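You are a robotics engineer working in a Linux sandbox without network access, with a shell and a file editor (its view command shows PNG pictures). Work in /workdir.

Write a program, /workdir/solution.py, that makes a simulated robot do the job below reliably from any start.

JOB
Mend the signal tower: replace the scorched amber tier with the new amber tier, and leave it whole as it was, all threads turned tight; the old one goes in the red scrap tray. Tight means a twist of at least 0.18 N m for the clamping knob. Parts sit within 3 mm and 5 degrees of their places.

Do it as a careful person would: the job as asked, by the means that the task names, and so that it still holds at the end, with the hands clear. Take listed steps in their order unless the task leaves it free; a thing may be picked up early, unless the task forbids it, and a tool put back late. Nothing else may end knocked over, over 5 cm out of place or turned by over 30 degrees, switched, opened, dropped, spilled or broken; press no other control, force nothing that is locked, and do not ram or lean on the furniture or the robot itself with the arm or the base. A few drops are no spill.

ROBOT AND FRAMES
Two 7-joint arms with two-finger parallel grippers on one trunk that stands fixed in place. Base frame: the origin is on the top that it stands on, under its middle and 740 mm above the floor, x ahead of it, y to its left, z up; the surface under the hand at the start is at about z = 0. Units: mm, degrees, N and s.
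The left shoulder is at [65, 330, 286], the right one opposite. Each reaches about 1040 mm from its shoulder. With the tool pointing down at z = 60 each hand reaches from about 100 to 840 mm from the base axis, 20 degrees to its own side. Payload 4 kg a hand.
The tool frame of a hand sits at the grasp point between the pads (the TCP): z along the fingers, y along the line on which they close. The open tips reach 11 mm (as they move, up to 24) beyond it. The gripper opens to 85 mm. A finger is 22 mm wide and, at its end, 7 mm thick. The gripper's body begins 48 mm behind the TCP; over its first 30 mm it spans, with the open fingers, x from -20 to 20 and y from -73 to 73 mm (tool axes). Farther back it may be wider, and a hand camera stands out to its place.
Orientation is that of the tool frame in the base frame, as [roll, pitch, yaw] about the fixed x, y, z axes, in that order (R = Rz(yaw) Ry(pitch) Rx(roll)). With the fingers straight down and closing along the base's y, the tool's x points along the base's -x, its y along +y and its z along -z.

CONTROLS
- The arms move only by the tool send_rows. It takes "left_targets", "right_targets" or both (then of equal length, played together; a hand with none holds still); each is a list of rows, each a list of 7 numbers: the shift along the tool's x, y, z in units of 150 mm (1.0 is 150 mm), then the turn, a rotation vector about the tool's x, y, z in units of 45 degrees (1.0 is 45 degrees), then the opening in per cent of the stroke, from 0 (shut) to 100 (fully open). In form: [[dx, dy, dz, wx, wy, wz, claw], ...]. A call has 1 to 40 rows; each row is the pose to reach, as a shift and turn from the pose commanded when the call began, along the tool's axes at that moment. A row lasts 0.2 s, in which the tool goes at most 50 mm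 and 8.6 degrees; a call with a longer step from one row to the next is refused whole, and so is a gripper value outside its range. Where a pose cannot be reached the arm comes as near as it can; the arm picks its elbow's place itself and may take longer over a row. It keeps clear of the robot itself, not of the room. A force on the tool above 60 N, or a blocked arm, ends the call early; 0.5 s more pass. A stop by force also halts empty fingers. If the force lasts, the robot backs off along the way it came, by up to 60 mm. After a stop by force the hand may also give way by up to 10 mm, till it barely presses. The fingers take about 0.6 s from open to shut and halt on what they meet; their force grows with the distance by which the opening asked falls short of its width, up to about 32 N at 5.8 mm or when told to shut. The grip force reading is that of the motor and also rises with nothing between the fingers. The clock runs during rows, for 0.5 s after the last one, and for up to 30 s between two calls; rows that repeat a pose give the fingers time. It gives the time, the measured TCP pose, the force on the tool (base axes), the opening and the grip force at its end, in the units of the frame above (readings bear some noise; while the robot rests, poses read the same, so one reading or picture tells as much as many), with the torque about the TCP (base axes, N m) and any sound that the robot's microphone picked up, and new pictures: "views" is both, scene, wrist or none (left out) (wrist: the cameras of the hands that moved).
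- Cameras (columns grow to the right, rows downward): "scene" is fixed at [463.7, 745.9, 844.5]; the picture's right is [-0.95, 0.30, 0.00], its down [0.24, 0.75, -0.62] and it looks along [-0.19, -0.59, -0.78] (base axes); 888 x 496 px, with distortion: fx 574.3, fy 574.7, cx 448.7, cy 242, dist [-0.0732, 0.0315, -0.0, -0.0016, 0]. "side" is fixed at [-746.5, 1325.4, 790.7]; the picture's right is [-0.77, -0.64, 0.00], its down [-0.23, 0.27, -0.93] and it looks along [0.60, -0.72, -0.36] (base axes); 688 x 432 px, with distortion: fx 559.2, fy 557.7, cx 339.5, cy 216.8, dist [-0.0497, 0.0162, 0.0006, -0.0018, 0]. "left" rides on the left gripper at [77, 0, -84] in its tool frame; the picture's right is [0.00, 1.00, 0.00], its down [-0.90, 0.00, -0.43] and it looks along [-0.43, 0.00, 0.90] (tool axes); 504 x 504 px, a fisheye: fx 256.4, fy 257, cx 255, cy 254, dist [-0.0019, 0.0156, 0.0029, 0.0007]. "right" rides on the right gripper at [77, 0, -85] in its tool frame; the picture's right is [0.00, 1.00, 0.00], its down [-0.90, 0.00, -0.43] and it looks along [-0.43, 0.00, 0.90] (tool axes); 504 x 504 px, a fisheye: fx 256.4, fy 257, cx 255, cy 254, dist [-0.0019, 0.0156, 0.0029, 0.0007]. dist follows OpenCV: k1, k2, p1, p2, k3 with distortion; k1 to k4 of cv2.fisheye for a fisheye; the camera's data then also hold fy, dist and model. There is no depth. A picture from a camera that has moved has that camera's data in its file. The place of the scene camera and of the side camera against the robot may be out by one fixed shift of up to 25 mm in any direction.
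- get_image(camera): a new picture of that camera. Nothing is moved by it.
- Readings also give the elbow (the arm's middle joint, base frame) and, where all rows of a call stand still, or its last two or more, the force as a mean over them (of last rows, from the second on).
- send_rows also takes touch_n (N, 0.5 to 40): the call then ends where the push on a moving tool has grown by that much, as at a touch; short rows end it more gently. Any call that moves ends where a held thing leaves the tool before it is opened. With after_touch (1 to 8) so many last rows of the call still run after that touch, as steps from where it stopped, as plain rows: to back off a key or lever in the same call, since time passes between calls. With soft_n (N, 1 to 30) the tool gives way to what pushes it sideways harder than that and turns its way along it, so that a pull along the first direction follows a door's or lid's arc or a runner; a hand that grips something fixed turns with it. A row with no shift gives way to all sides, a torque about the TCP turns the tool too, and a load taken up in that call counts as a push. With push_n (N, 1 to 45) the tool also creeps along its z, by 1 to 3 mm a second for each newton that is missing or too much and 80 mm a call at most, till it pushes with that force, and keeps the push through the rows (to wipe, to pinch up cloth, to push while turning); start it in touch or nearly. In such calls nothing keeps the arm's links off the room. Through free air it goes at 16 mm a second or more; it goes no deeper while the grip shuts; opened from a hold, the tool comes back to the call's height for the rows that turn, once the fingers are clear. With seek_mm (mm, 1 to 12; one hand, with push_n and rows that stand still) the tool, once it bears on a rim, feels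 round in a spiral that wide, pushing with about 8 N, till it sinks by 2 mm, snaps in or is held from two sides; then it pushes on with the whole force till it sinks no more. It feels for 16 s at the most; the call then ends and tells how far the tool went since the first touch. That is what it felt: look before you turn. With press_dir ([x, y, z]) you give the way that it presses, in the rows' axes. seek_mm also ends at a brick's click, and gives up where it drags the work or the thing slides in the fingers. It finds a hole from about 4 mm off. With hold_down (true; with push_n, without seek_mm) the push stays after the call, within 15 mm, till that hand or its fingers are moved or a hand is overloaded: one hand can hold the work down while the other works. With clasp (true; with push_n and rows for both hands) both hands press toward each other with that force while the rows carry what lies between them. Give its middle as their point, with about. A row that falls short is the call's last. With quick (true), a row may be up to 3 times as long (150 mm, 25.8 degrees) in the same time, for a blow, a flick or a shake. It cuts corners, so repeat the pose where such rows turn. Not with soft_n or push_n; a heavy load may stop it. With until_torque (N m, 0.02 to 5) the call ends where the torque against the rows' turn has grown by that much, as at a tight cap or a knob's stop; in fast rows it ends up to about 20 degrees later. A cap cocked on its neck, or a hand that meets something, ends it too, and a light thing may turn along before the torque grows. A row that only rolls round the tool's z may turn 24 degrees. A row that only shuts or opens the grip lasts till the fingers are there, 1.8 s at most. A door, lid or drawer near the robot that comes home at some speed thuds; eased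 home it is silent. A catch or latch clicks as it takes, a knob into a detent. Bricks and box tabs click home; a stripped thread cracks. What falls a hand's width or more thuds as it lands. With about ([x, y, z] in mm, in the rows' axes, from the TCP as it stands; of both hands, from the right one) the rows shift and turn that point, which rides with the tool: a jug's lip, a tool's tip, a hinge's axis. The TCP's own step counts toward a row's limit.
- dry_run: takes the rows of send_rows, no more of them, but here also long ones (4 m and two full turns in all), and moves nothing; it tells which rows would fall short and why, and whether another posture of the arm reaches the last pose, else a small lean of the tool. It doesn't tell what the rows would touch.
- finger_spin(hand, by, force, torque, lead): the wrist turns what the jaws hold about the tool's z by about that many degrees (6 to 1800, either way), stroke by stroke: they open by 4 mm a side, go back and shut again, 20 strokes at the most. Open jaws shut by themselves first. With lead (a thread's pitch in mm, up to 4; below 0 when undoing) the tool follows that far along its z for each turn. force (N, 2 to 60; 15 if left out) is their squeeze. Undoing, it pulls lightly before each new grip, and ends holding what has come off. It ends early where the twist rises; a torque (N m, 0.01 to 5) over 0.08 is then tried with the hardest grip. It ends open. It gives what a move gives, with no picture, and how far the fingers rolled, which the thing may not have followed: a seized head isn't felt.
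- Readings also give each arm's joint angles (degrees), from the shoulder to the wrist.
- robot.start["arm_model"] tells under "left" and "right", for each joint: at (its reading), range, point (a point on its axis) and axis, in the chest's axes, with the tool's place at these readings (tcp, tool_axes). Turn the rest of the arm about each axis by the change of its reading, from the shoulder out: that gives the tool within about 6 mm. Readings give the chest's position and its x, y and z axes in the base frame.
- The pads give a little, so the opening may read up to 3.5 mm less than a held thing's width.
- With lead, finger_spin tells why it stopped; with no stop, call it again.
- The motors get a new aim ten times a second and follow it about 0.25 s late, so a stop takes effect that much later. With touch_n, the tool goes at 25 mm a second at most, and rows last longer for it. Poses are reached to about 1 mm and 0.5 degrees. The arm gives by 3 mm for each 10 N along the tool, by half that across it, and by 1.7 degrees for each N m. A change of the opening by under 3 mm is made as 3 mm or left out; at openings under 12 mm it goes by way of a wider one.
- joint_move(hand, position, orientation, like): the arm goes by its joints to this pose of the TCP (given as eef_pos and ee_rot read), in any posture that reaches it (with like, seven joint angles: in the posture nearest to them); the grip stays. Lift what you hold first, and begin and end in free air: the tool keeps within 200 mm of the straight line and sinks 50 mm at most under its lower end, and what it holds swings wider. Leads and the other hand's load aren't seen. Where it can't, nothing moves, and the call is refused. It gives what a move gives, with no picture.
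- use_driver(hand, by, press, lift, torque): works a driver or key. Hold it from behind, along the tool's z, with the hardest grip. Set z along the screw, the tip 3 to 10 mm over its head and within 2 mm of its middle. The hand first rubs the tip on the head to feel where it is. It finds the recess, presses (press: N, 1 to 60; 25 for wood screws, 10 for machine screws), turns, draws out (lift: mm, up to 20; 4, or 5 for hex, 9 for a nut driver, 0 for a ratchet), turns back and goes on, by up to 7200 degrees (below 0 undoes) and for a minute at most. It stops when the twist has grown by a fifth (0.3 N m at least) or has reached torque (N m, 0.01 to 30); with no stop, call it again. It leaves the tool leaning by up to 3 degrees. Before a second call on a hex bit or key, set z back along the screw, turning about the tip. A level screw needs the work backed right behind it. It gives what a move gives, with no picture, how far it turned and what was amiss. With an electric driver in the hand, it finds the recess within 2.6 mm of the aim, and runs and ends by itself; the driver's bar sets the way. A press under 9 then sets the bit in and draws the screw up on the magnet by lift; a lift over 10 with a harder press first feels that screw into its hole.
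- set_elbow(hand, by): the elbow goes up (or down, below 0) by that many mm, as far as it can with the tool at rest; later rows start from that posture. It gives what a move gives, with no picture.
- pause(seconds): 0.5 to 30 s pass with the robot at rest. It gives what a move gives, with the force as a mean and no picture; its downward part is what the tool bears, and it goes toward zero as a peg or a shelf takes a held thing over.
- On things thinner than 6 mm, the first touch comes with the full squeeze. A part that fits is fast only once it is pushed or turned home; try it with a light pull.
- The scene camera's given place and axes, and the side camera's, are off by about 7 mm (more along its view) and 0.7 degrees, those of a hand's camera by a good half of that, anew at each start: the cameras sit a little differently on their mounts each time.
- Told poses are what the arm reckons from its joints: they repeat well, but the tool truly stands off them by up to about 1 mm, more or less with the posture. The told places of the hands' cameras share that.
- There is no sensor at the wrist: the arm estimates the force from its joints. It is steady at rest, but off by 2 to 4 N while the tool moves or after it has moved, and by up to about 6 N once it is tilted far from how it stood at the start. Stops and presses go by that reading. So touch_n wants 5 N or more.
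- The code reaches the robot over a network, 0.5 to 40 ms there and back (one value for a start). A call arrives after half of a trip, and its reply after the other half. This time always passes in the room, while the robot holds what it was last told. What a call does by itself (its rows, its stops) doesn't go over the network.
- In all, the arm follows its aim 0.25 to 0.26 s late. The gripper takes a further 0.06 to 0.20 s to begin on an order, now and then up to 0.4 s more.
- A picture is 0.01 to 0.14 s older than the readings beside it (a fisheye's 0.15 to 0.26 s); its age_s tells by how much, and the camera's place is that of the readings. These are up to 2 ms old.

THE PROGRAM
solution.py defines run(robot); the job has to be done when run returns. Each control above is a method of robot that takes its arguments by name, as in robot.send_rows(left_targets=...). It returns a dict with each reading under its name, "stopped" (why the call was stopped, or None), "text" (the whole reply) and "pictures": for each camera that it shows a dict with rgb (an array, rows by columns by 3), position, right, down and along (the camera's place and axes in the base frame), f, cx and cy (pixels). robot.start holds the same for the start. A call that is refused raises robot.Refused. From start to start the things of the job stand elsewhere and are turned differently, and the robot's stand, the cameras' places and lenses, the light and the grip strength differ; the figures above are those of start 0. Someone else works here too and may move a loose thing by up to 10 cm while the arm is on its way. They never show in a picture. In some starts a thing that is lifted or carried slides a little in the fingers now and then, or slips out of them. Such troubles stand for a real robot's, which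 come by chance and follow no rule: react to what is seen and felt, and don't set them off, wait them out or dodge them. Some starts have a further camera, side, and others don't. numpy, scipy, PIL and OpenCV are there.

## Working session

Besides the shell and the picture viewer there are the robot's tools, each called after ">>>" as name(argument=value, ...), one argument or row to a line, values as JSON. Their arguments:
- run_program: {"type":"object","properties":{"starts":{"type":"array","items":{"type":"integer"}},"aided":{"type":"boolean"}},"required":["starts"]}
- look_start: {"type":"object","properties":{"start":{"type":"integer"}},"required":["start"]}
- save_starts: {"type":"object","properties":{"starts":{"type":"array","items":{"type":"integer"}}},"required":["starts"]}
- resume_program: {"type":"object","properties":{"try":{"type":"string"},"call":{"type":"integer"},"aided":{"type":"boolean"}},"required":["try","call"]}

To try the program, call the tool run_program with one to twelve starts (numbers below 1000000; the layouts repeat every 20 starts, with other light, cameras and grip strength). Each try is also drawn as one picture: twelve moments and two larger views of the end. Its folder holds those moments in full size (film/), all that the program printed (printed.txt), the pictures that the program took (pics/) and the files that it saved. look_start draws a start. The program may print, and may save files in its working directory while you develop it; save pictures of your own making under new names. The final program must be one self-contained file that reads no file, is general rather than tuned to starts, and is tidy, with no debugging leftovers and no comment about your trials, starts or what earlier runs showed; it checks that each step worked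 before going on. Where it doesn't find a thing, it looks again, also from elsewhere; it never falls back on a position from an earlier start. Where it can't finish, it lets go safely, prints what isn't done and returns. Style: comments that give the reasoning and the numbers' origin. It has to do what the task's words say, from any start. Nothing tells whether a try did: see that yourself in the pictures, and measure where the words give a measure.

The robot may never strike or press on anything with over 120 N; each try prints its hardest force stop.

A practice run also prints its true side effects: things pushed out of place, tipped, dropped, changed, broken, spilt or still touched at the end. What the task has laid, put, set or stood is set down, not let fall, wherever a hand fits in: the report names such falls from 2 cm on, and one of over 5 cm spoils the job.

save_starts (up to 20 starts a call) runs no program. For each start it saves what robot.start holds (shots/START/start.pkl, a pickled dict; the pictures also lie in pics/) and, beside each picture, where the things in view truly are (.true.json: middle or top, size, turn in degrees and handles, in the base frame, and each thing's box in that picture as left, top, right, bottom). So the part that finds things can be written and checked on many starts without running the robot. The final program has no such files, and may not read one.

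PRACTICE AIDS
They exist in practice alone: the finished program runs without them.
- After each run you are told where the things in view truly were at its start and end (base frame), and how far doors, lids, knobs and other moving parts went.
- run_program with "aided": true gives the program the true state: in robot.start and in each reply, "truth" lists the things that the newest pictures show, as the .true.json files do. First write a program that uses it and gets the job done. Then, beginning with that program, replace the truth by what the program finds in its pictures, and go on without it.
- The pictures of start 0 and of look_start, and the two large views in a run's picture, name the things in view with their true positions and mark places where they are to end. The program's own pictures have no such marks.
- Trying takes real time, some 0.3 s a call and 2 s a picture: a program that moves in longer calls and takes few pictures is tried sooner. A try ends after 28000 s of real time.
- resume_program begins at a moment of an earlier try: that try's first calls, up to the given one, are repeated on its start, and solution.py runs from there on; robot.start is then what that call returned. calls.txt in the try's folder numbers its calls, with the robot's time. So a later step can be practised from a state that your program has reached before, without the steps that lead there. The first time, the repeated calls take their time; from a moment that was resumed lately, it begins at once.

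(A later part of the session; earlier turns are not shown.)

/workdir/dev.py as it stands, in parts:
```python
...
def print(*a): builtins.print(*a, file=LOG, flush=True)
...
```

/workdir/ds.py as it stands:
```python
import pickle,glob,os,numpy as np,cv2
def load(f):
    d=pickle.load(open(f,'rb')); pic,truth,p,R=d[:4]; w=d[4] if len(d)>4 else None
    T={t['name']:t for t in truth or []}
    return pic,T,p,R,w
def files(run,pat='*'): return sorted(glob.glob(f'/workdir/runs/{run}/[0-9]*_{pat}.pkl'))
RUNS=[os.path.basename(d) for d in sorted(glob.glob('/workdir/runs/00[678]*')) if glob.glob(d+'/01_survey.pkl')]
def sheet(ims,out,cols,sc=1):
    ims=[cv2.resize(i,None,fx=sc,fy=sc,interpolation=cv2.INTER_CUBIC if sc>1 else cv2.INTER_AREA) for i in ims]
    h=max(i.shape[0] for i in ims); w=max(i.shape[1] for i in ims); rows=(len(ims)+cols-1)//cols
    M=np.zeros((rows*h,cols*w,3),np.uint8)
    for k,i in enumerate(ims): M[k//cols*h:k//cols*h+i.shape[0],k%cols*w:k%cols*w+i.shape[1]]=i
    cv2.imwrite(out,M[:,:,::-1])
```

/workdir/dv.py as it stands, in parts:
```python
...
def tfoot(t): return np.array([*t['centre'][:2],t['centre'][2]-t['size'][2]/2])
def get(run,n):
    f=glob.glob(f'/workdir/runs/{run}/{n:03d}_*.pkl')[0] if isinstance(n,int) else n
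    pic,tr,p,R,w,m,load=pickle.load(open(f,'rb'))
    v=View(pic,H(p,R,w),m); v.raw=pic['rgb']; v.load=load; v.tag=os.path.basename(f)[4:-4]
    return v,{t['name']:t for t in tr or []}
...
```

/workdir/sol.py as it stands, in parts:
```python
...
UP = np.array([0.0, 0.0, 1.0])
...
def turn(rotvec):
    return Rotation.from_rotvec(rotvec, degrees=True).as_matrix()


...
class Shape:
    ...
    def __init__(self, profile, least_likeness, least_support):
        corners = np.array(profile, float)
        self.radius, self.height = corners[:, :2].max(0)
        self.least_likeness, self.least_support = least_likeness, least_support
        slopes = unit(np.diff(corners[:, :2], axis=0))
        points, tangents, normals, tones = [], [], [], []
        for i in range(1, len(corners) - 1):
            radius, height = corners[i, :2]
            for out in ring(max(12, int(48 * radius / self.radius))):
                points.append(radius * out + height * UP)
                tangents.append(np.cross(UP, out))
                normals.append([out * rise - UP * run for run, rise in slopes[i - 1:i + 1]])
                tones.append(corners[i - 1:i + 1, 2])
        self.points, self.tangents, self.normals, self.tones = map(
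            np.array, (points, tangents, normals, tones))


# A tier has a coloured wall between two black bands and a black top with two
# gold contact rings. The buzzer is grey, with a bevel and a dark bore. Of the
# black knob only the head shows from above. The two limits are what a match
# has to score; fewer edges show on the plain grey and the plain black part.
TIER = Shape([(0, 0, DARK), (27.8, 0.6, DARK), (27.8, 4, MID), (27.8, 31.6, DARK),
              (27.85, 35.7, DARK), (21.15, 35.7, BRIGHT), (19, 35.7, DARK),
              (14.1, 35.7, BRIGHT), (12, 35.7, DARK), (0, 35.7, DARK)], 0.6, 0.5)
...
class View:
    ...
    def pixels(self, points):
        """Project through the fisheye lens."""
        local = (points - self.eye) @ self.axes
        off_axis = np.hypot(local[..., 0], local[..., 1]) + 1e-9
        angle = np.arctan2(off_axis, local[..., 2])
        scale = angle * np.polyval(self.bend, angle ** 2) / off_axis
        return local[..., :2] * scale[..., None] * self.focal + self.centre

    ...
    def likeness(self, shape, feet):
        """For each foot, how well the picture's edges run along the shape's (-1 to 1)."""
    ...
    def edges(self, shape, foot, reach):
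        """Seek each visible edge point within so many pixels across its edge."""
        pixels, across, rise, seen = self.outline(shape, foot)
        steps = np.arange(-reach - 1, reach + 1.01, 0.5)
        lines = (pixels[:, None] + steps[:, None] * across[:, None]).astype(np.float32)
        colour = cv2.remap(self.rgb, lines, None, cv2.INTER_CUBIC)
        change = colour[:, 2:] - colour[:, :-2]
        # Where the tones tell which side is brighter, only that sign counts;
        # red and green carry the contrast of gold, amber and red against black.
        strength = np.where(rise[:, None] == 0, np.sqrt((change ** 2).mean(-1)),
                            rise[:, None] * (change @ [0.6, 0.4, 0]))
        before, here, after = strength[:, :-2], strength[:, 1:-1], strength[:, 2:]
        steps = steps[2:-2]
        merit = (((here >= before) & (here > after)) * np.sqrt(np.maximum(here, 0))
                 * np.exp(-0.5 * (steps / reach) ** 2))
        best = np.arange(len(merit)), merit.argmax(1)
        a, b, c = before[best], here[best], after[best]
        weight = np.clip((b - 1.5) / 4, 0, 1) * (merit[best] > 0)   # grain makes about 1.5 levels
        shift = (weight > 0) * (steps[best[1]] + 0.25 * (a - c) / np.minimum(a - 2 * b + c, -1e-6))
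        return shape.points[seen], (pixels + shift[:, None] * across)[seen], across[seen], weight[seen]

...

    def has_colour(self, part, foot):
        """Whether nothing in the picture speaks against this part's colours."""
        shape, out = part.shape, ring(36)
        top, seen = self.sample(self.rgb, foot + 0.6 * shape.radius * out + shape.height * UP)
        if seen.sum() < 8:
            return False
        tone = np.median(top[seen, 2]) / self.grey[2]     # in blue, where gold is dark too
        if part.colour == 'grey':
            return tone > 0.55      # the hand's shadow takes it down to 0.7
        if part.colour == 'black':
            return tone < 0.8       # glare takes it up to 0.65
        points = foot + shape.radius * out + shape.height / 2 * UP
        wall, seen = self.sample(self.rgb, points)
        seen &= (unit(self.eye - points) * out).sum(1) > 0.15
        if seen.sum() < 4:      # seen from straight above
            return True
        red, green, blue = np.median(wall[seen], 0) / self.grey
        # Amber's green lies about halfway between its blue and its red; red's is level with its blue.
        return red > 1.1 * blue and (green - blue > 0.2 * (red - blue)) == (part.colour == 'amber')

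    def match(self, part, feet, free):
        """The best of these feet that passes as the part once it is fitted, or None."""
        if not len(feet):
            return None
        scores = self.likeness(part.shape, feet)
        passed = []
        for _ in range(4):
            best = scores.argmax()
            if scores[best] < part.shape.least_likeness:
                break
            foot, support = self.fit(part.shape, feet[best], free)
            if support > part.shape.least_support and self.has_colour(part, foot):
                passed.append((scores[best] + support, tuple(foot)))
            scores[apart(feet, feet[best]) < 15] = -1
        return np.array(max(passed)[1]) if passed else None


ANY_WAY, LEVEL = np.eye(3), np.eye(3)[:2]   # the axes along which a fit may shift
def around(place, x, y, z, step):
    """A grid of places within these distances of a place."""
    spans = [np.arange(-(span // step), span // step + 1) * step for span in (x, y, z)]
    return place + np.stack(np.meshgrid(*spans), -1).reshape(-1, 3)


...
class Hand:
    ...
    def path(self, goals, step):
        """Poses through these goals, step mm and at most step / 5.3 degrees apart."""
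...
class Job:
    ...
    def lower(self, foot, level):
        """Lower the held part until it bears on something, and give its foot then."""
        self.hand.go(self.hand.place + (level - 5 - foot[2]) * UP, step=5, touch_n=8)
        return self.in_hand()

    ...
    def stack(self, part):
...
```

```bash
cd /workdir; sed -n 52,68p runs/011_start11017/log.txt | cut -c1-200; echo ...; sed -n 115,140p runs/011_start11017/log.txt | cut -c1-200; sed -n 55,66p runs/011_start20202/log.txt | cut -c1-200;  sed -n 76,88p runs/011_start20404/log.txt | cut -c1-200
```

```text
   stock [365. 470.] []
   hand [376s #29] [364.8 469.6 199.7] err [-0.2 -0.4 -0.3] rel [ -0.3  -0.3 -25.5] w 56.0
   hand [379s #30] [365.  469.6  54.8] err [ 0.  -0.4 -0.2] rel [ -0.3  -0.2 -25.5] w 56.0
   go {'step': 5, 'touch_n': 8} to [365.3 469.8  24.5] at [365.5 470.   29.2] F [0.6, 1.3, 3.0] T [-0.39, -0.1, 0.16] stopped in row 12 (left hand): the force on the to
   hand [384s #31] [365.  469.8   4.3] err [ 0.  -0.2  0.3] rel [ -0.5  -0.2 -25.1] w 56.0
   plan scorch [365.  469.8   4. ] (-60, 42)
[389s #32] found scorched amber tier [364.5 469.4   4. ] err [-0.5 -0.6  0. ]
   plan new am [259.2 349.9   0. ] (-100, 42)
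[393s #33] found new amber tier [259.2 349.9   0. ] err [-0.8 -1.1  0. ]
   plan new am [259.2 349.9   0. ] (-100, 42)
[408s #35] took new amber tier 54.0 [72.9, 7.7, 27.6, 135.3, 32.4, 68.4, -145.5]
   hand [410s #36] [365.1 277.8 199.1] err [ 0.1 -1.2  0.1] TILT 3 rel [  0.   -2.  -26.4] w 54.0
   hand [412s #37] [364.8 278.  175.8] err [ 0.8 -3.  -1.2] TILT 8 rel [  0.2  -4.2 -27.9] w 54.0
   hand [414s #38] [365.5 279.2 176.9] err [ 0.5 -2.8 -1.1] TILT 8 rel [  0.   -4.  -27.9] w 54.0
   go {'step': 5, 'touch_n': 8} to [365.5 283.2  94.8] at [365.7 283.2 194.5] F [0.8, 0.1, 2.7] T [-0.22, 0.31, 0.2] stopped in row 4 (left hand): the force on the too
   hand [416s #39] [365.8 279.6 166.8] err [-0.2 -2.4 -1.2] TILT 7 rel [ -0.1  -3.6 -27.7] w 54.0
   hand [419s #40] [365.9 279.1 178.5] err [-0.1 -2.9 -0.5] TILT 8 rel [  0.3  -4.  -27.8] w 54.0
...
   hand [497s #75] [362.8 278.3 177.2] err [-0.2 -1.7 -0.8] TILT 5 rel [ -0.1  -2.8 -26.8] w 54.0
   hand [499s #76] [363.4 278.8 177. ] err [ 0.4 -2.2 -1. ] TILT 5 rel [ -0.1  -3.1 -27. ] w 54.0
   go {'step': 5, 'touch_n': 8} to [363.5 281.9  94. ] at [364.5 280.6  97.9] F [0.6, -0.8, 3.3] T [-0.18, 0.09, 0.1] stopped in row 2 (left hand): the force on the too
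   hand [506s #77] [364.4 280.1  71.7] err [ 0.4 -0.9 -0.3] rel [ -0.   -0.6 -26.2] w 54.0
   cal new am [364.2 280.   71.3] err [ 0.2 -1.  -0.7] mount [-3.07, -1.22, 1.49, -0.26, 0.51, 0.22] rod [365.  279.5]
[511s #78] found new amber tier [364.2 280.   71.3] err [ 0.2 -1.  -0.7]
   plan red ti [478.5 200.3   0. ] (-80, 0.0)
[514s #79] found red tier [478.7 199.9   0. ] err [-0.3 -1.1  0. ]
   plan red ti [478.7 199.9   0. ] (-100, 0.0)
[528s #81] took red tier 55.3 [32.6, 22.5, 21.9, 95.2, -9.1, 64.1, -88.1]
   hand [530s #82] [365.3 279.7 197. ] err [ 0.3 -0.3  0. ] rel [  0.1   0.6 -26.9] w 55.3
   hand [532s #83] [365.  279.9 177.1] err [-0.  -1.1  0.1] rel [ -0.    0.6 -26.8] w 55.3
   go {'step': 5, 'touch_n': 8} to [365.  279.3 129.9] at [364.8 279.4 134.9] F [0.4, -0.8, 2.7] T [0.28, 0.11, 0.16] stopped in row 15 (left hand): the force on the to
   hand [537s #84] [364.8 279.6 108.1] err [-0.2 -1.4  0.1] rel [ -0.1   0.3 -26.8] w 55.3
   cal red ti [364.4 279.8 107.7] err [-0.6 -0.2 -0.3] mount [-3.13, -1.25, 1.51, -0.29, 0.54, 0.26] rod [365.  279.5]
[542s #85] found red tier [364.4 279.8 107.7] err [-0.6 -0.2 -0.3]
   plan buzzer [319.6 140.1   0. ] (-70, 0.0)
[545s #86] found buzzer [320.5 140.9   0. ] err [-0.5 -0.1  0. ]
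   plan buzzer [320.5 140.9   0. ] (-70, 0.0)
[560s #88] took buzzer 56.0 [66.9, 7.8, 34.7, 115.7, -4.8, 57.8, -139.7]
   hand [562s #89] [364.6 279.6 202.3] err [ 0.6 -0.4  0.3] rel [ -0.2   0.5 -22.2] w 56.0
   hand [564s #90] [364.5 279.8 176.7] err [ 0.5 -0.2 -0.3] rel [  0.    0.8 -22.4] w 56.0
   go {'step': 5, 'touch_n': 8} to [364.5 279.  161.1] at [364.8 278.7 166.4] F [0.0, -0.4, 2.2] T [0.25, 0.05, 0.12] stopped in row 8 (left hand): the force on the too
   hand [568s #91] [364.9 279.5 144. ] err [-0.1 -0.5  0. ] rel [ -0.1   0.8 -22.4] w 56.0
   cal buzzer [364.5 279.4 143.8] err [-0.5 -0.6 -0.2] mount [-3.14, -1.24, 1.51, -0.28, 0.56, 0.28] rod [365.  279.5]
[572s #92] found buzzer [364.5 279.4 143.8] err [-0.5 -0.6 -0.2]
   hand [378s #31] [365.  370.4   4. ] err [ 1.   0.4 -0. ] rel [  0.4   1.  -25.4] w 55.9
   plan scorch [365.  370.4   4. ] (-60, 42)
[383s #32] found scorched amber tier [365.1 370.1   4. ] err [1.1 0.1 0. ]
   plan new am [253.3  60.6   0. ] (-90, 42)
[388s #33] found new amber tier [253.2  60.8   0. ] err [ 0.2 -0.2  0. ]
   plan new am [253.2  60.8   0. ] (-90, 42)
new amber tier: it is no longer where it was
   plan new am [253.2  60.8   0. ] (-90, 42)
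[397s #35] found new amber tier [276.7 143.5   0. ] err [0.7 0.5 0. ]
   plan new am [276.7 143.5   0. ] (-150, 42)
[412s #37] took new amber tier 54.5 [104.6, 12.9, 26.0, 128.2, 39.0, 62.0, -134.0]
   hand [415s #38] [366.7 180.3 199.1] err [0.7 0.3 0.1] rel [  0.5   0.3 -25.7] w 54.5
   hand [448s #45] [365.3 180.  107.7] err [ 0.3  0.  -0.3] rel [  1.   -0.7 -27.5] w 56.1
   cal red ti [364.6 180.3 107.3] err [-0.4  0.3 -0.7] mount [-2.0, -2.44, 1.93, 0.35, 0.54, -0.45] rod [365.  180.5]
[452s #46] found red tier [364.6 180.3 107.3] err [-0.4  0.3 -0.7]
   plan buzzer [473.5 -10.9   0. ] (-80, 0.0)
[456s #47] found buzzer [473.2 -10.8   0. ] err [-1.8  0.2  0. ]
   plan buzzer [473.2 -10.8   0. ] (-80, 0.0)
buzzer: it is no longer where it was
   plan buzzer [474.4 -11.    0. ] (-80, 0.0)
[470s #50] found buzzer [381.9 -32.7   0. ] err [-1.1  1.3  0. ]
   plan buzzer [381.9 -32.7   0. ] (-90, 0.0)
[485s #52] took buzzer 56.1 [55.1, 27.9, 11.1, 85.8, -5.8, 66.9, -133.0]
   hand [488s #53] [365.4 179.8 201.8] err [ 0.4 -0.2 -0.2] rel [  0.7  -0.2 -23.1] w 56.1
   hand [490s #54] [365.7 181.  177.2] err [ 0.7 -0.  -0.8] rel [  0.8  -0.2 -23.3] w 56.1
```

```bash
cd /workdir; cat > /tmp/a.py <<'E'
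from dv import *
ims=[]
for n in (35,36,37,38):
    v,T=get('011_start11017',n); print(n,v.tag,T.get('amber tier'),v.tool)
    ims.append(v.raw)
for n in (10,11,12,13):
    v,T=get('011_start9015',n); print(n,v.tag,T.get('clamping knob'),v.tool)
    ims.append(v.raw)
import PIL.Image as I
I.fromarray(np.vstack([np.hstack(ims[:4]),np.hstack(ims[4:])])).save('v/a.png')
E
PYTHONPATH=. python3 /tmp/a.py
```

```text
Traceback (most recent call last):
  File "/tmp/a.py", line 1, in <module>
    from dv import *
  File "/workdir/dv.py", line 1, in <module>
    from sol import *
  File "/workdir/sol.py", line 14, in <module>
    import cv2
ModuleNotFoundError: No module named 'cv2'
```

View /workdir/v/a.png

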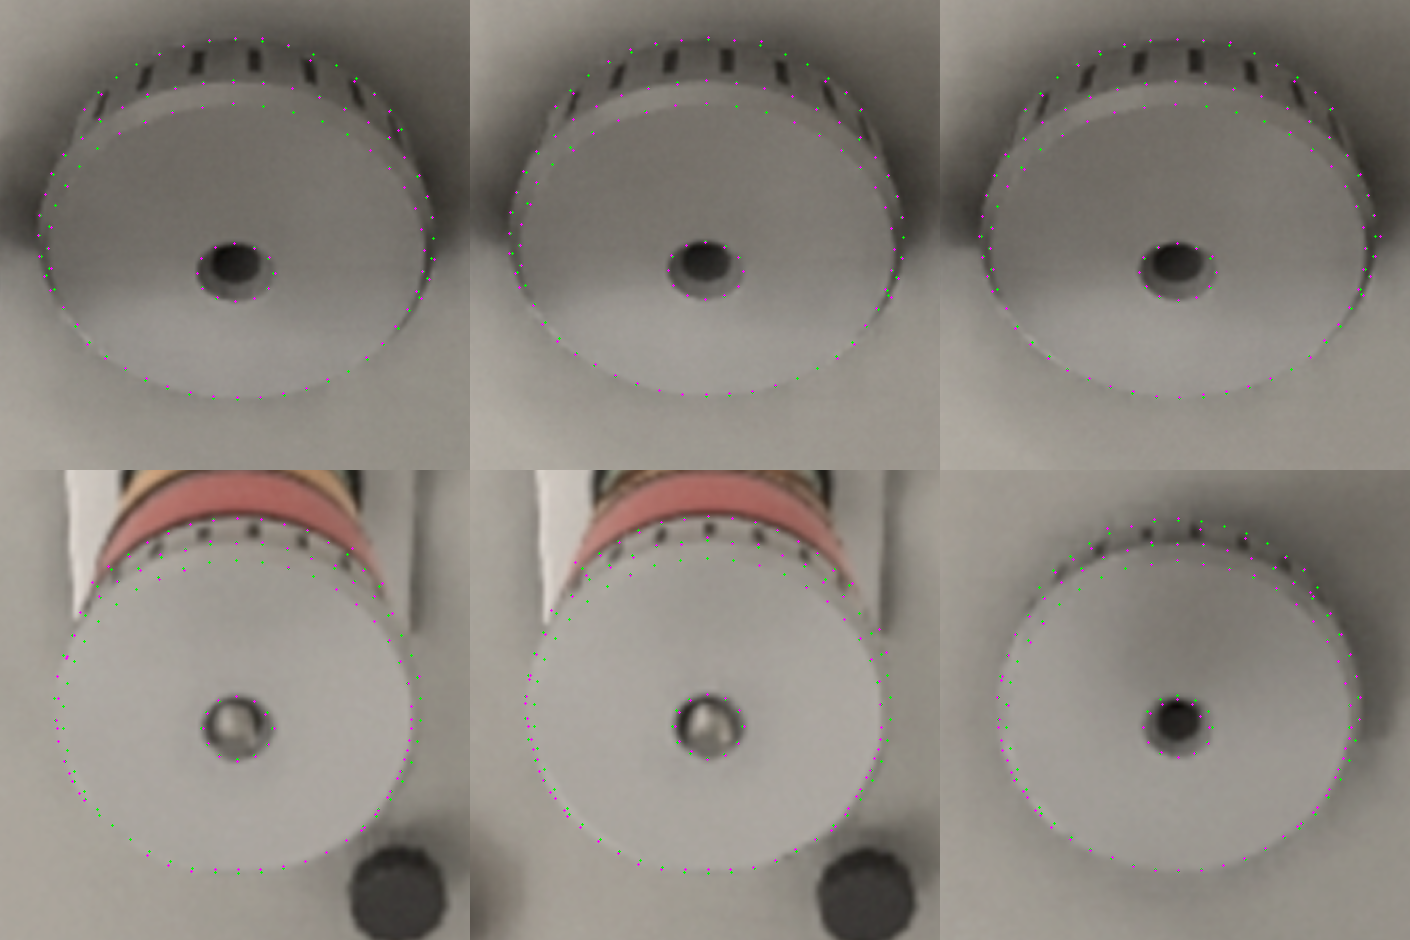

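```bash
cd /workdir; echo $PYTHONPATH; cp /tmp/a.py a.py; python3 a.py
```

```text
35 reach_table {'name': 'amber tier', 'centre': [260.0, 351.0, 18.0], 'size': [56.0, 56.0, 36.0], 'yaw': 161.0, 'tilt': 0, 'foot_top_z': [0.0, 36.0]} [259.8 350.2  24.8]
36 aims {'name': 'amber tier', 'centre': [365.0, 279.0, 217.0], 'size': [56.0, 56.0, 36.0], 'yaw': 166.0, 'tilt': 3, 'foot_top_z': [198.0, 237.0]} [365.1 279.8 225.5]
37 aims {'name': 'amber tier', 'centre': [364.0, 281.0, 195.0], 'size': [56.0, 56.0, 36.0], 'yaw': 166.0, 'tilt': 8, 'foot_top_z': [172.0, 217.0]} [364.6 282.2 203.7]
38 aims {'name': 'amber tier', 'centre': [365.0, 282.0, 196.0], 'size': [56.0, 56.0, 36.0], 'yaw': 165.0, 'tilt': 8, 'foot_top_z': [174.0, 218.0]} [365.5 283.2 204.8]
10 set_down {'name': 'clamping knob', 'centre': [440.0, 55.0, 206.0], 'size': [32.0, 32.0, 25.0], 'yaw': -161.0, 'tilt': 1, 'foot_top_z': [193.0, 219.0]} [439.7  54.9 225.2]
11 set_down {'name': 'clamping knob', 'centre': [439.0, 57.0, 69.0], 'size': [32.0, 32.0, 25.0], 'yaw': -162.0, 'tilt': 1, 'foot_top_z': [56.0, 82.0]} [439.1  57.1  88.7]
12 lower {'name': 'clamping knob', 'centre': [440.0, 57.0, 13.0], 'size': [32.0, 32.0, 25.0], 'yaw': -162.0, 'tilt': 1, 'foot_top_z': [0.0, 25.0]} [439.3  56.8  32.2]
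13 set_down {'name': 'clamping knob', 'centre': [440.0, 55.0, 205.0], 'size': [32.0, 32.0, 25.0], 'yaw': -161.0, 'tilt': 1, 'foot_top_z': [192.0, 218.0]} [439.8  54.7 224.9]
```

View /workdir/v/a.png

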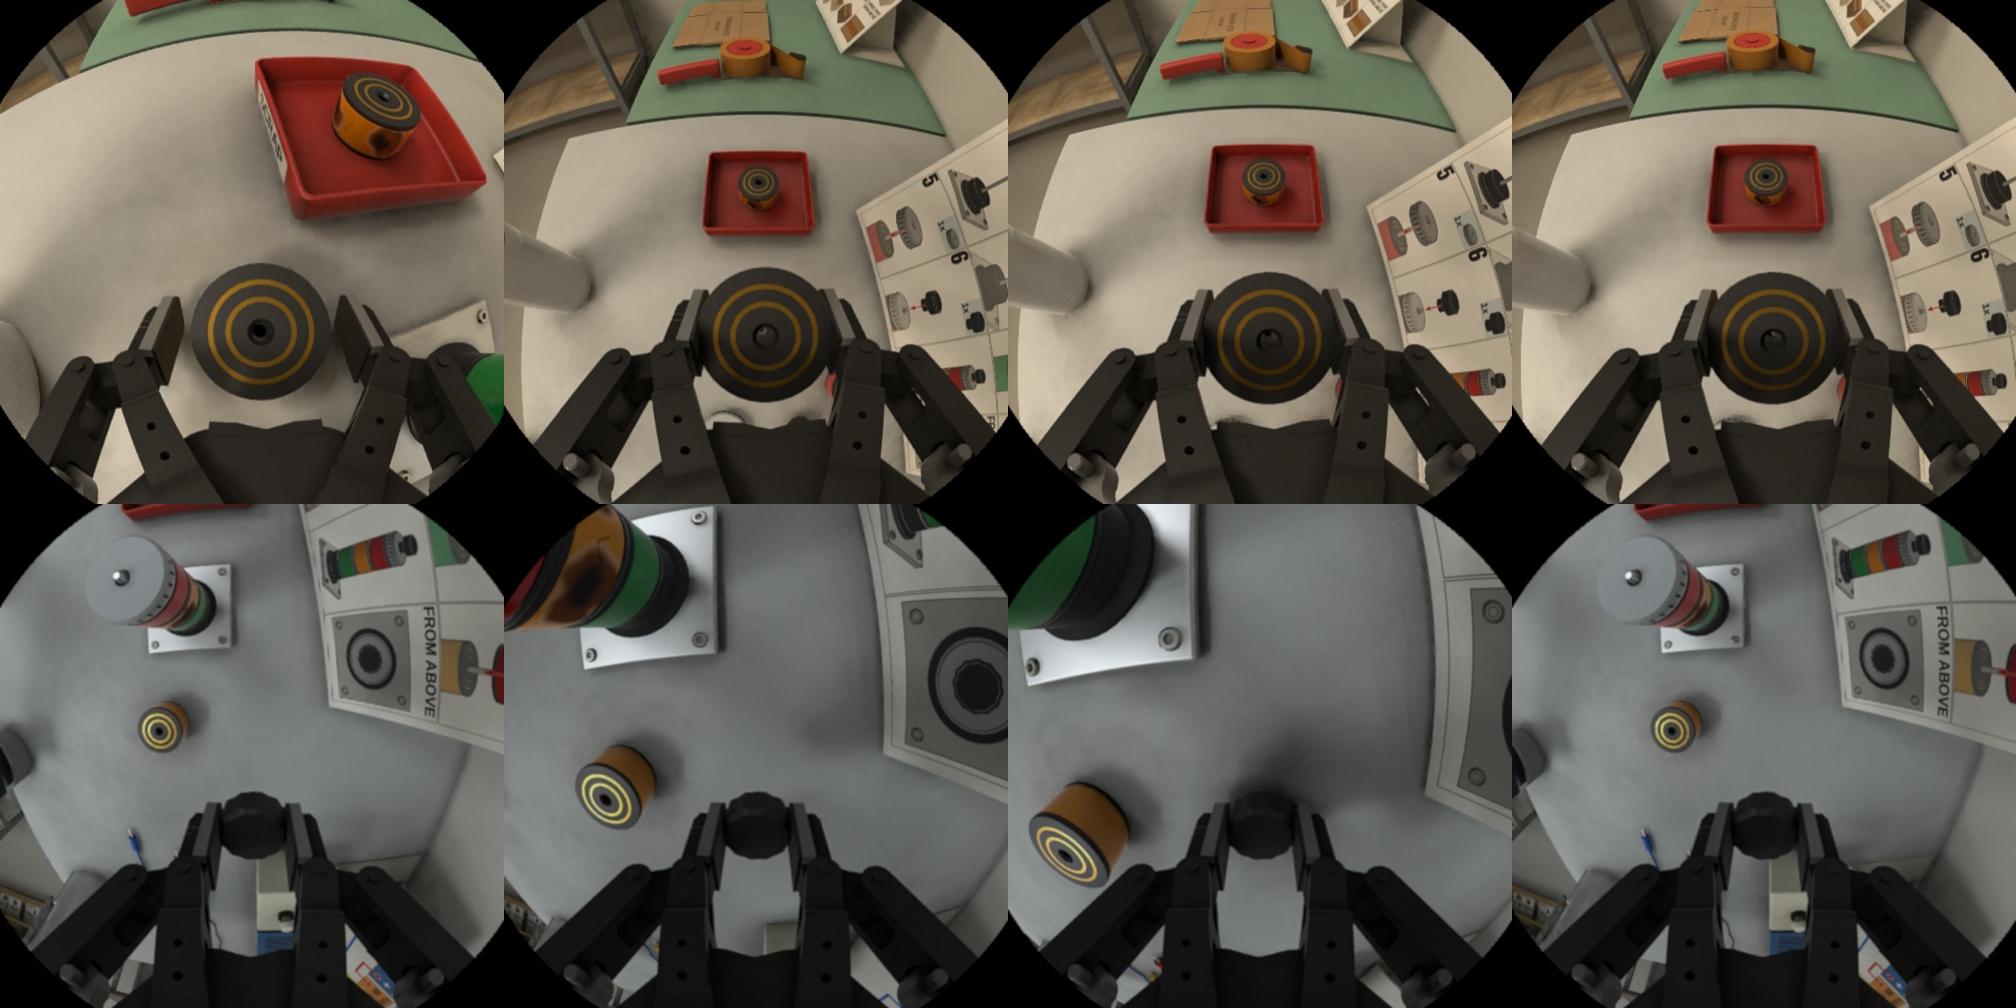

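```bash
cd /workdir
cat > a.py <<'E'
from dv import *
import re
for run in sorted(glob.glob('runs/01[01]_*')):
    out=[];last=None
    for f in sorted(glob.glob(run+'/*.pkl')):
        pic,tr,p,R,w,m,load=pickle.load(open(f,'rb'))
        if not load: last=None; continue
        T={t['name']:t for t in tr or []}; t=T.get({'new amber tier':'amber tier'}.get(load,load))
        if not t: continue
        rel=(np.array(t['centre'])-p)
        s=(np.round(np.hypot(*rel[:2])),np.round(rel[2]),t['tilt'])
        if last is None: out.append(f"\n   {load[:6]} {s[0]:.0f},{s[1]:.0f},t{s[2]}")
        elif np.abs(np.array(s)-last).max()>1.5: out.append(f" -> #{os.path.basename(f)[:3]} {s[0]:.0f},{s[1]:.0f},t{s[2]}")
        else: continue
        last=np.array(s)
    print(run,''.join(out).replace('\n   ',' | '))
E
python3 a.py; grep -n -i -B3 -A3 "left the tool" runs/008_start11017/log.txt | cut -c1-260 | head -30
```

```text
runs/010_start1005  | clampi 0,-15,t1 | buzzer 0,-15,t0 | red ti 1,-10,t0 | scorch 1,-7,t0 | new am 0,-7,t0 | red ti 1,-10,t1 | buzzer 1,-14,t0 | buzzer 1,-14,t0 | clampi 1,-14,t0
runs/010_start3008  | clampi 0,-15,t1 | buzzer 0,-15,t0 | red ti 1,-8,t0 | scorch 1,-7,t0 | new am 1,-7,t0 | red ti 1,-9,t0 | buzzer 1,-15,t0 | clampi 1,-15,t0
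runs/011_start10016  | clampi 1,-16,t1 | buzzer 1,-15,t0 | red ti 0,-8,t0 | scorch 1,-6,t0 | new am 0,-7,t0 | red ti 1,-10,t0 | buzzer 0,-14,t0 | clampi 1,-14,t1
runs/011_start11017  | clampi 1,-17,t2 | buzzer 1,-14,t0 | red ti 0,-9,t1 | scorch 0,-7,t0 | new am 1,-8,t3 -> #037 1,-9,t8 -> #057 1,-9,t5 -> #077 0,-8,t0 | red ti 1,-9,t0 | buzzer 1,-14,t0 | clampi 1,-15,t0
runs/011_start12019  | clampi 1,-19,t1 | buzzer 1,-14,t0 | red ti 1,-9,t1 | scorch 1,-6,t0 | new am 2,-9,t0 | red ti 1,-9,t0 | buzzer 0,-15,t1 | clampi 1,-14,t1
runs/011_start20000  | clampi 0,-18,t0 | buzzer 1,-14,t0 | red ti 0,-9,t0 | scorch 1,-7,t0 | new am 0,-8,t0 -> #037 1,-6,t0 | red ti 1,-10,t0 | buzzer 1,-14,t0 | clampi 1,-15,t2 -> #063 0,-15,t0
runs/011_start20101  | clampi 1,-15,t1 | buzzer 1,-15,t0 | red ti 1,-9,t0 | scorch 1,-8,t0 | new am 1,-7,t0 | red ti 0,-9,t0 | buzzer 0,-14,t0 | clampi 1,-14,t1
runs/011_start20202  | clampi 1,-17,t1 | buzzer 1,-15,t0 | red ti 1,-9,t0 | scorch 1,-7,t0 | new am 0,-8,t0 | red ti 1,-9,t0 | buzzer 0,-15,t0 | clampi 0,-14,t1
runs/011_start20303  | clampi 1,-15,t0 | buzzer 0,-15,t0 | red ti 1,-8,t0 | scorch 1,-7,t0 | new am 0,-7,t0 | red ti 1,-8,t0 | buzzer 1,-14,t0 | clampi 1,-14,t1
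runs/011_start20404  | clampi 1,-18,t2 | buzzer 1,-14,t0 | red ti 1,-9,t0 | scorch 1,-8,t1 | new am 1,-7,t0 | red ti 1,-9,t0 | buzzer 0,-15,t0 | clampi 1,-15,t0
runs/011_start4009  | clampi 1,-17,t1 | buzzer 1,-15,t0 | red ti 1,-9,t0 | scorch 1,-7,t0 | new am 1,-7,t0 | red ti 1,-9,t0 | buzzer 1,-14,t0 | clampi 1,-14,t1
runs/011_start6011  | clampi 0,-16,t1 | buzzer 0,-14,t0 | red ti 2,-9,t0 -> #024 0,-9,t0 | scorch 1,-7,t0 | new am 0,-8,t0 | red ti 0,-9,t1 | buzzer 0,-15,t0 | clampi 1,-14,t2 -> #062 0,-15,t0
runs/011_start8014  | clampi 0,-15,t2 | buzzer 1,-14,t0 | red ti 0,-9,t0 | scorch 1,-12,t0 | new am 1,-6,t0 | red ti 1,-9,t0 | buzzer 1,-14,t0 | clampi 1,-13,t1
runs/011_start9015  | clampi 0,-19,t1 | buzzer 1,-16,t0 | red ti 0,-8,t0 | scorch 1,-8,t0 | new am 1,-7,t0 | red ti 1,-9,t0 | buzzer 1,-14,t0 | clampi 1,-14,t2 -> #066 1,-15,t0
25-STOP t=269.1 p=[280.2, 131.0, 23.0] e=[  0.2   1.  -25.2] er=[-0.1  0.2  0.2] F=[-0.4, 0.2, 3.0] T=[-0.02, -0.06, 0.13] w=56.0 j=[  40   33   -3  134    6   13 -138] stopped in row 7 (left hand): the force on the tool changed by as much as was asked; the c
26-   TRUE buzzer [281.0, 130.0, 8.0] -90.0 0
27-grip red tier t=280.2 p=[364.5, 280.6, 135.6] e=[-0.3  0.8  0.5] er=[-0.1  0.2  0.2] F=[-0.1, 0.5, 0.6] T=[0.18, -0.07, 0.07] w=56.0 j=[ 16  16   9 126  -4  39 -95] 
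28:STOP t=282.3 p=[365.0, 280.3, 234.8] e=[ 0.2  0.5 99.7] er=[-0.1 -0.1  0.2] F=[-0.7, 0.3, 0.0] T=[-0.04, -0.09, 0.07] w=0.0 j=[ 17   5   9 116  -1  59 -98] stopped in row 7 (left hand): the held thing left the tool; the commanded pose is now the 
29-   held red tier [   0.    -0.3 -108.8] 0 0.0
30-LOST red tier
31-   TRUE red tier [365.0, 280.0, 126.0] -105.0 0
```

```bash
cd /workdir; cp sol.py sol_v1.py; python3 - <<'E'
s=open('sol.py').read()
s=s.replace('''import cv2
import numpy as np
''','''import copy

import cv2
import numpy as np
''',1)
s=s.replace('''            np.array, (points, tangents, normals, tones))
''','''            np.array, (points, tangents, normals, tones))

    def tipped(self, rotvec):
        """The same shape, turned about its foot."""
        shape, rotation = copy.copy(self), turn(rotvec)
        shape.points, shape.tangents, shape.normals = (
            vectors @ rotation.T for vectors in (self.points, self.tangents, self.normals))
        return shape
''',1)
old=s[s.index("        return shape.points[seen], (pixels + shift"):s.index("    def has_colour")]
new='''        return seen, (pixels + shift[:, None] * across)[seen], across[seen], weight[seen]

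    def fit(self, shape, foot, free, hinge=np.zeros(3)):
        """Pull the shape onto the picture's edges, by shifts along the free
        axes and by tipping it about the hinge.

        Gives the foot, the tilt and the support: the share of edge points that are met.
        """
        steps = np.eye(len(free) + 1)
        x = np.zeros(len(steps))

        def posed(x):
            return shape.tipped(x[-1] * hinge), foot + x[:-1] @ free

        def misfit(x):
            tipped, place = posed(x)
            return ((self.pixels(place + tipped.points[seen]) - found) * across).sum(-1)

        for reach in (4, 3, 2, 2):
            seen, found, across, weight = self.edges(*posed(x), reach)
            for _ in range(3):
                error = misfit(x)
                slope = np.stack([(misfit(x + 0.01 * step) - error) / 0.01 for step in steps], 1)
                trusted = slope.T * weight / (1 + (4 * error / reach) ** 2)
                # A weak spring to the start steadies what the edges leave open.
                x = x - np.linalg.solve(trusted @ slope + 0.1 * steps, trusted @ error + 0.1 * x)
        return posed(x)[1], x[-1], (weight * (np.abs(misfit(x)) < 0.8)).sum() / max(len(weight), 20)

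'''
s=s.replace(old,new,1)
s=s.replace("foot, support = self.fit(part.shape, feet[best], free)","foot, _, support = self.fit(part.shape, feet[best], free)")
open('sol.py','w').write(s)
E
cat > a.py <<'E'
from dv import *
import collections,multiprocessing as mp
LOAD={'new amber tier':'amber tier'}
def one(f):
    if not pickle.load(open(f,'rb'))[-1]: return None
    v,T=get(None,f); n=LOAD.get(v.load,v.load); part=PN[n]; t=T.get(n)
    if not t or v.tag not in('aims','lower','set_down'): return None
    across=np.cross(v.tool_axes[:,1],UP)
    shifts=around(np.zeros(3),12,1.5,16.5,1.5)@[across,v.tool_axes[:,1],UP]
    feet=v.tool-(part.hold+10)*UP+shifts
    sc=v.likeness(part.shape,feet); tf=tfoot(t)
    d=np.linalg.norm(feet-tf,axis=1)
    good=sc[d<4].max(); bad=sc[d>7].max()
    f0=feet[np.where(d<4,sc,-1).argmax()]
    a,_,s0=v.fit(part.shape,f0,ANY_WAY)
    b,tilt,s1=v.fit(part.shape,f0,ANY_WAY,v.tool_axes[:,1])
    cb=b+turn(tilt*v.tool_axes[:,1])@(UP*part.shape.height/2)
    return f,n,v.tag,t['tilt'],tilt,good,bad,s0,s1,a-tf,cb-np.array(t['centre'])
if __name__=='__main__':
    R=[r for r in mp.Pool(4).map(one,sorted(glob.glob('runs/01[01]_*/*.pkl'))) if r]
    pickle.dump(R,open('v/R.pkl','wb'))
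    for n in PN:
        r=[x for x in R if x[1]==n and x[3]<3]
        A=np.array([x[4:9] for x in r]); print(n,len(r),'tilt mean %.1f sd %.1f min %.1f max %.1f'%(A[:,0].mean(),A[:,0].std(),A[:,0].min(),A[:,0].max()),'good',A[:,1].min().round(2),np.median(A[:,1]).round(2),'margin',np.sort(A[:,1]-A[:,2])[:5],'sup',A[:,3].min().round(2),A[:,3].mean().round(2),A[:,4].mean().round(2))
        for k in (9,10): E=np.array([x[k] for x in r]); print('    err',E.mean(0),E.std(0),np.abs(E).max(0))
    for x in R:
        if x[3]>=3: print(x[0][-22:],x[3],round(x[4],1),round(x[7],2),round(x[8],2),x[10])
E
nproc; time python3 a.py
```

```text
2
clamping knob 103 tilt mean 1.4 sd 0.6 min -0.4 max 2.8 good 0.46 0.59 margin [-0.03 -0.02 -0.02 -0.01 -0.01] sup 0.32 0.52 0.57
    err [ 0.09 -0.59 -0.68] [0.55 0.62 0.59] [1.46 2.61 2.3 ]
    err [ 0.12 -0.02 -0.2 ] [0.56 0.61 0.63] [1.31 2.09 1.99]
buzzer 101 tilt mean 0.6 sd 0.3 min -0.5 max 1.2 good 0.5 0.62 margin [0.06 0.06 0.07 0.07 0.07] sup 0.5 0.68 0.69
    err [ 0.15 -0.46 -0.31] [0.53 0.61 0.41] [1.25 1.88 1.35]
    err [ 0.13 -0.24 -0.16] [0.52 0.6  0.4 ] [1.18 1.7  1.26]
red tier 90 tilt mean 0.2 sd 0.3 min -0.6 max 0.9 good 0.79 0.9 margin [0.05 0.06 0.06 0.07 0.08] sup 0.75 0.88 0.9
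    err [ 0.12 -0.42 -0.07] [0.56 0.53 0.3 ] [1.2  1.47 0.87]
    err [ 0.12 -0.34 -0.18] [0.57 0.54 0.3 ] [1.2  1.65 1.01]
amber tier 45 tilt mean 0.2 sd 0.3 min -0.4 max 0.9 good 0.89 0.94 margin [0.09 0.14 0.16 0.16 0.16] sup 0.93 0.99 1.0
    err [ 0.1  -0.22 -0.25] [0.65 0.5  0.37] [1.18 1.15 1.05]
    err [ 0.1  -0.16 -0.4 ] [0.65 0.51 0.38] [1.18 1.27 1.2 ]
scorched amber tier 42 tilt mean 0.7 sd 0.5 min -0.1 max 1.9 good 0.87 0.93 margin [0.14 0.15 0.15 0.16 0.16] sup 0.89 0.96 0.96
    err [ 0.19  0.05 -0.28] [0.56 0.47 0.36] [1.3  1.07 1.28]
    err [ 0.1   0.2  -0.43] [0.56 0.48 0.36] [1.28 1.33 1.43]
tart11017/036_aims.pkl 3 3.2 0.96 0.99 [ 0.13 -0.43  0.  ]
tart11017/037_aims.pkl 8 6.7 0.77 0.97 [ 0.76 -1.23 -0.84]
tart11017/038_aims.pkl 8 6.4 0.79 0.96 [ 0.51 -1.09 -0.76]
art11017/039_lower.pkl 7 6.6 0.77 0.98 [-0.19 -0.73 -0.76]
tart11017/040_aims.pkl 8 6.7 0.76 0.99 [-0.14 -1.11 -0.18]
tart11017/041_aims.pkl 7 6.5 0.77 0.98 [ 0.01 -1.16 -0.12]
tart11017/042_aims.pkl 7 6.3 0.75 0.98 [ 0.22 -1.08 -0.64]
tart11017/043_aims.pkl 7 6.2 0.78 0.98 [-0.11 -1.13 -0.46]
art11017/044_lower.pkl 7 6.5 0.78 0.99 [ 0.68 -1.18 -0.79]
tart11017/045_aims.pkl 8 6.6 0.77 0.97 [-0.19 -1.44 -0.69]
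tart11017/046_aims.pkl 7 6.4 0.77 0.98 [-0.19 -1.2  -0.61]
art11017/047_lower.pkl 7 6.3 0.75 0.98 [-0.16 -0.79 -1.01]
tart11017/048_aims.pkl 8 6.7 0.78 0.98 [ 0.12 -0.9   0.08]
tart11017/049_aims.pkl 7 6.5 0.77 0.98 [ 0.54 -0.91 -0.83]
art11017/050_lower.pkl 7 6.2 0.79 0.98 [ 0.28 -0.6  -0.7 ]
tart11017/051_aims.pkl 7 6.0 0.79 0.98 [ 0.28 -0.97 -1.05]
tart11017/052_aims.pkl 7 6.2 0.78 0.98 [ 0.16 -1.57 -0.11]
art11017/053_lower.pkl 7 6.0 0.8 0.98 [ 0.55 -1.44 -0.73]
tart11017/054_aims.pkl 8 6.2 0.84 0.98 [ 0.41 -1.26 -0.82]
tart11017/055_aims.pkl 7 6.1 0.8 0.97 [-0.44 -1.19 -0.79]
art11017/056_lower.pkl 7 5.2 0.85 0.98 [-0.2  -0.75 -0.54]
art11017/057_lower.pkl 5 4.6 0.88 0.98 [ 0.65 -0.46 -0.47]
tart11017/058_aims.pkl 6 5.2 0.86 0.98 [ 0.45 -0.82 -0.75]
tart11017/059_aims.pkl 6 4.7 0.86 0.99 [-0.38 -1.09 -0.81]
tart11017/060_aims.pkl 6 5.0 0.86 0.98 [ 0.67 -1.37 -1.05]
tart11017/061_aims.pkl 6 5.1 0.85 0.98 [-0.21 -0.58 -0.44]
art11017/062_lower.pkl 6 5.3 0.86 0.98 [ 0.26 -1.1  -0.07]
tart11017/063_aims.pkl 6 5.2 0.87 0.98 [ 0.25 -1.25 -0.6 ]
art11017/064_lower.pkl 6 4.9 0.85 0.98 [ 0.22 -0.73  0.12]
tart11017/065_aims.pkl 6 4.9 0.85 0.99 [ 0.12 -0.94 -0.23]
tart11017/066_aims.pkl 6 4.8 0.88 0.99 [-0.35 -0.57 -0.82]
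art11017/067_lower.pkl 6 4.6 0.86 0.98 [ 0.01 -0.53  0.07]
tart11017/068_aims.pkl 6 5.0 0.86 0.98 [-0.39 -0.6  -0.01]
tart11017/069_aims.pkl 6 4.7 0.87 0.98 [-0.27 -0.65 -0.12]
art11017/070_lower.pkl 5 4.5 0.88 0.98 [-0.38 -1.1  -1.08]
tart11017/071_aims.pkl 5 4.7 0.86 0.99 [-0.37 -1.14 -0.16]
tart11017/072_aims.pkl 5 4.5 0.88 0.98 [ 0.63 -0.69 -0.48]
art11017/073_lower.pkl 5 4.5 0.89 0.98 [ 0.72 -0.78 -0.95]
tart11017/074_aims.pkl 5 4.6 0.9 0.98 [-0.08 -0.95 -0.08]
tart11017/075_aims.pkl 5 4.3 0.89 0.99 [-0.24 -0.53 -0.65]
tart11017/076_aims.pkl 5 4.6 0.89 0.99 [ 0.4  -1.03 -0.81]
real	0m22.993s
user	0m39.287s
sys	0m4.173s
```

```bash
cd /workdir; cat > a.py <<'E'
from dv import *
import collections,multiprocessing as mp
LOAD={'new amber tier':'amber tier'}
def one(f):
    if pickle.load(open(f,'rb'))[-1] not in ('clamping knob','buzzer'): return None
    v,T=get(None,f); n=LOAD.get(v.load,v.load); part=PN[n]; t=T.get(n)
    if not t or v.tag not in('aims','lower','set_down'): return None
    across=np.cross(v.tool_axes[:,1],UP)
    shifts=around(np.zeros(3),12,1.5,16.5,1.5)@[across,v.tool_axes[:,1],UP]
    feet=v.tool-(part.hold+10)*UP+shifts
    sc=v.likeness(part.shape,feet); tf=tfoot(t)
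    out=[]
    for k in range(5):
        i=sc.argmax()
        b,tilt,s1=v.fit(part.shape,feet[i],ANY_WAY,v.tool_axes[:,1])
        out.append((np.linalg.norm(b-tf),sc[i],s1,tilt,*(b-v.tool)))
        sc[np.linalg.norm(feet-feet[i],axis=1)<6]=-1
    return f,n,np.array(out)
if __name__=='__main__':
    R=[r for r in mp.Pool(2).map(one,sorted(glob.glob('runs/01[01]_*/*.pkl'))) if r]
    rows=[]
    for f,n,o in R:
        g=o[o[:,0]<3.5]; b=o[o[:,0]>=3.5]
        if not len(g): print('NONE',f,o); continue
        if len(b): rows.append(((g[:,1]+g[:,2]).max()-(b[:,1]+b[:,2]).max(),f,n,o))
    rows.sort(key=lambda r:r[0])
    for m,f,n,o in rows[:6]: print(round(m,2),f,n); print(o)
    print([round(r[0],2) for r in rows[:30]])
E
time python3 a.py
```

```text
-0.02 runs/011_start6011/012_lower.pkl clamping knob
[[  1.52   0.46   0.44   1.39   0.41   0.36 -28.37]
 [ 14.1    0.45   0.48  -4.01  -1.56  10.3  -17.72]
 [  2.11   0.43   0.48   2.63  -0.03   1.99 -26.88]
 [ 10.58   0.42   0.22   0.48  -3.43   9.07 -31.96]
 [ 12.22   0.4    0.2   -0.05  -3.49  11.81 -26.13]]
0.02 runs/011_start9015/012_lower.pkl clamping knob
[[ 16.3    0.56   0.37  -2.82   1.11  12.04 -20.5 ]
 [  0.19   0.56   0.4    1.84   0.52   0.21 -31.65]
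 [  3.2    0.54   0.33   0.41   0.24  -2.28 -33.67]
 [  8.76   0.51   0.21  -1.37   0.51   4.91 -39.08]
 [ 13.41   0.51   0.18  -1.31  -0.6    0.82 -45.04]]
0.03 runs/011_start20202/012_lower.pkl clamping knob
[[  0.87   0.54   0.41   1.81   0.88   0.65 -30.31]
 [  9.92   0.51   0.42  -0.08   3.03   7.61 -22.71]
 [  1.84   0.48   0.46   3.03   1.27   2.31 -28.68]
 [ 15.47   0.46   0.31  -1.93   3.42  11.42 -18.61]
 [  5.28   0.43   0.36  -0.91  -0.12  -2.69 -33.4 ]]
0.05 runs/011_start9015/015_lower.pkl clamping knob
[[  0.84   0.57   0.38   1.69  -0.12  -0.46 -32.15]
 [  1.66   0.5    0.41   2.56   0.16   1.18 -30.71]
 [ 17.3    0.5    0.4   -2.29   0.53  12.64 -19.99]
 [  9.05   0.5    0.21  -0.92   0.63   8.81 -33.3 ]
 [  9.74   0.49   0.21  -1.13  -0.33   3.92 -40.53]]
0.06 runs/011_start12019/011_set_down.pkl clamping knob
[[  2.47   0.54   0.59   1.55  -0.8   -1.25 -31.93]
 [  4.25   0.54   0.53   0.43  -1.23  -2.49 -33.21]
 [  0.8    0.46   0.56   2.42  -0.22  -0.01 -30.6 ]
 [ 13.64   0.46   0.41  -2.78   2.79   8.9  -20.14]
 [  5.98   0.44   0.46  -0.84  -1.64  -3.7  -34.43]]
0.06 runs/011_start20404/012_lower.pkl clamping knob
[[  1.26   0.5    0.37   1.24   1.11   0.47 -30.6 ]
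 [  3.3    0.46   0.38   3.25   1.86   2.3  -29.02]
 [ 13.     0.45   0.35   0.53   4.27   9.04 -22.13]
 [ 10.01   0.45   0.2   -0.08   3.24   8.73 -33.28]
 [ 10.79   0.44   0.14   0.38   1.67   6.24 -38.65]]
[np.float64(-0.02), np.float64(0.02), np.float64(0.03), np.float64(0.05), np.float64(0.06), np.float64(0.06), np.float64(0.09), np.float64(0.11), np.float64(0.11), np.float64(0.12), np.float64(0.13), np.float64(0.17), np.float64(0.19), np.float64(0.2), np.float64(0.2), np.float64(0.21), np.float64(0.22), np.float64(0.26), np.float64(0.27), np.float64(0.27), np.float64(0.27), np.float64(0.27), np.float64(0.27), np.float64(0.27), np.float64(0.27), np.float64(0.28), np.float64(0.28), np.float64(0.29), np.float64(0.29), np.float64(0.31)]
real	0m10.193s
user	0m17.035s
sys	0m1.296s
```

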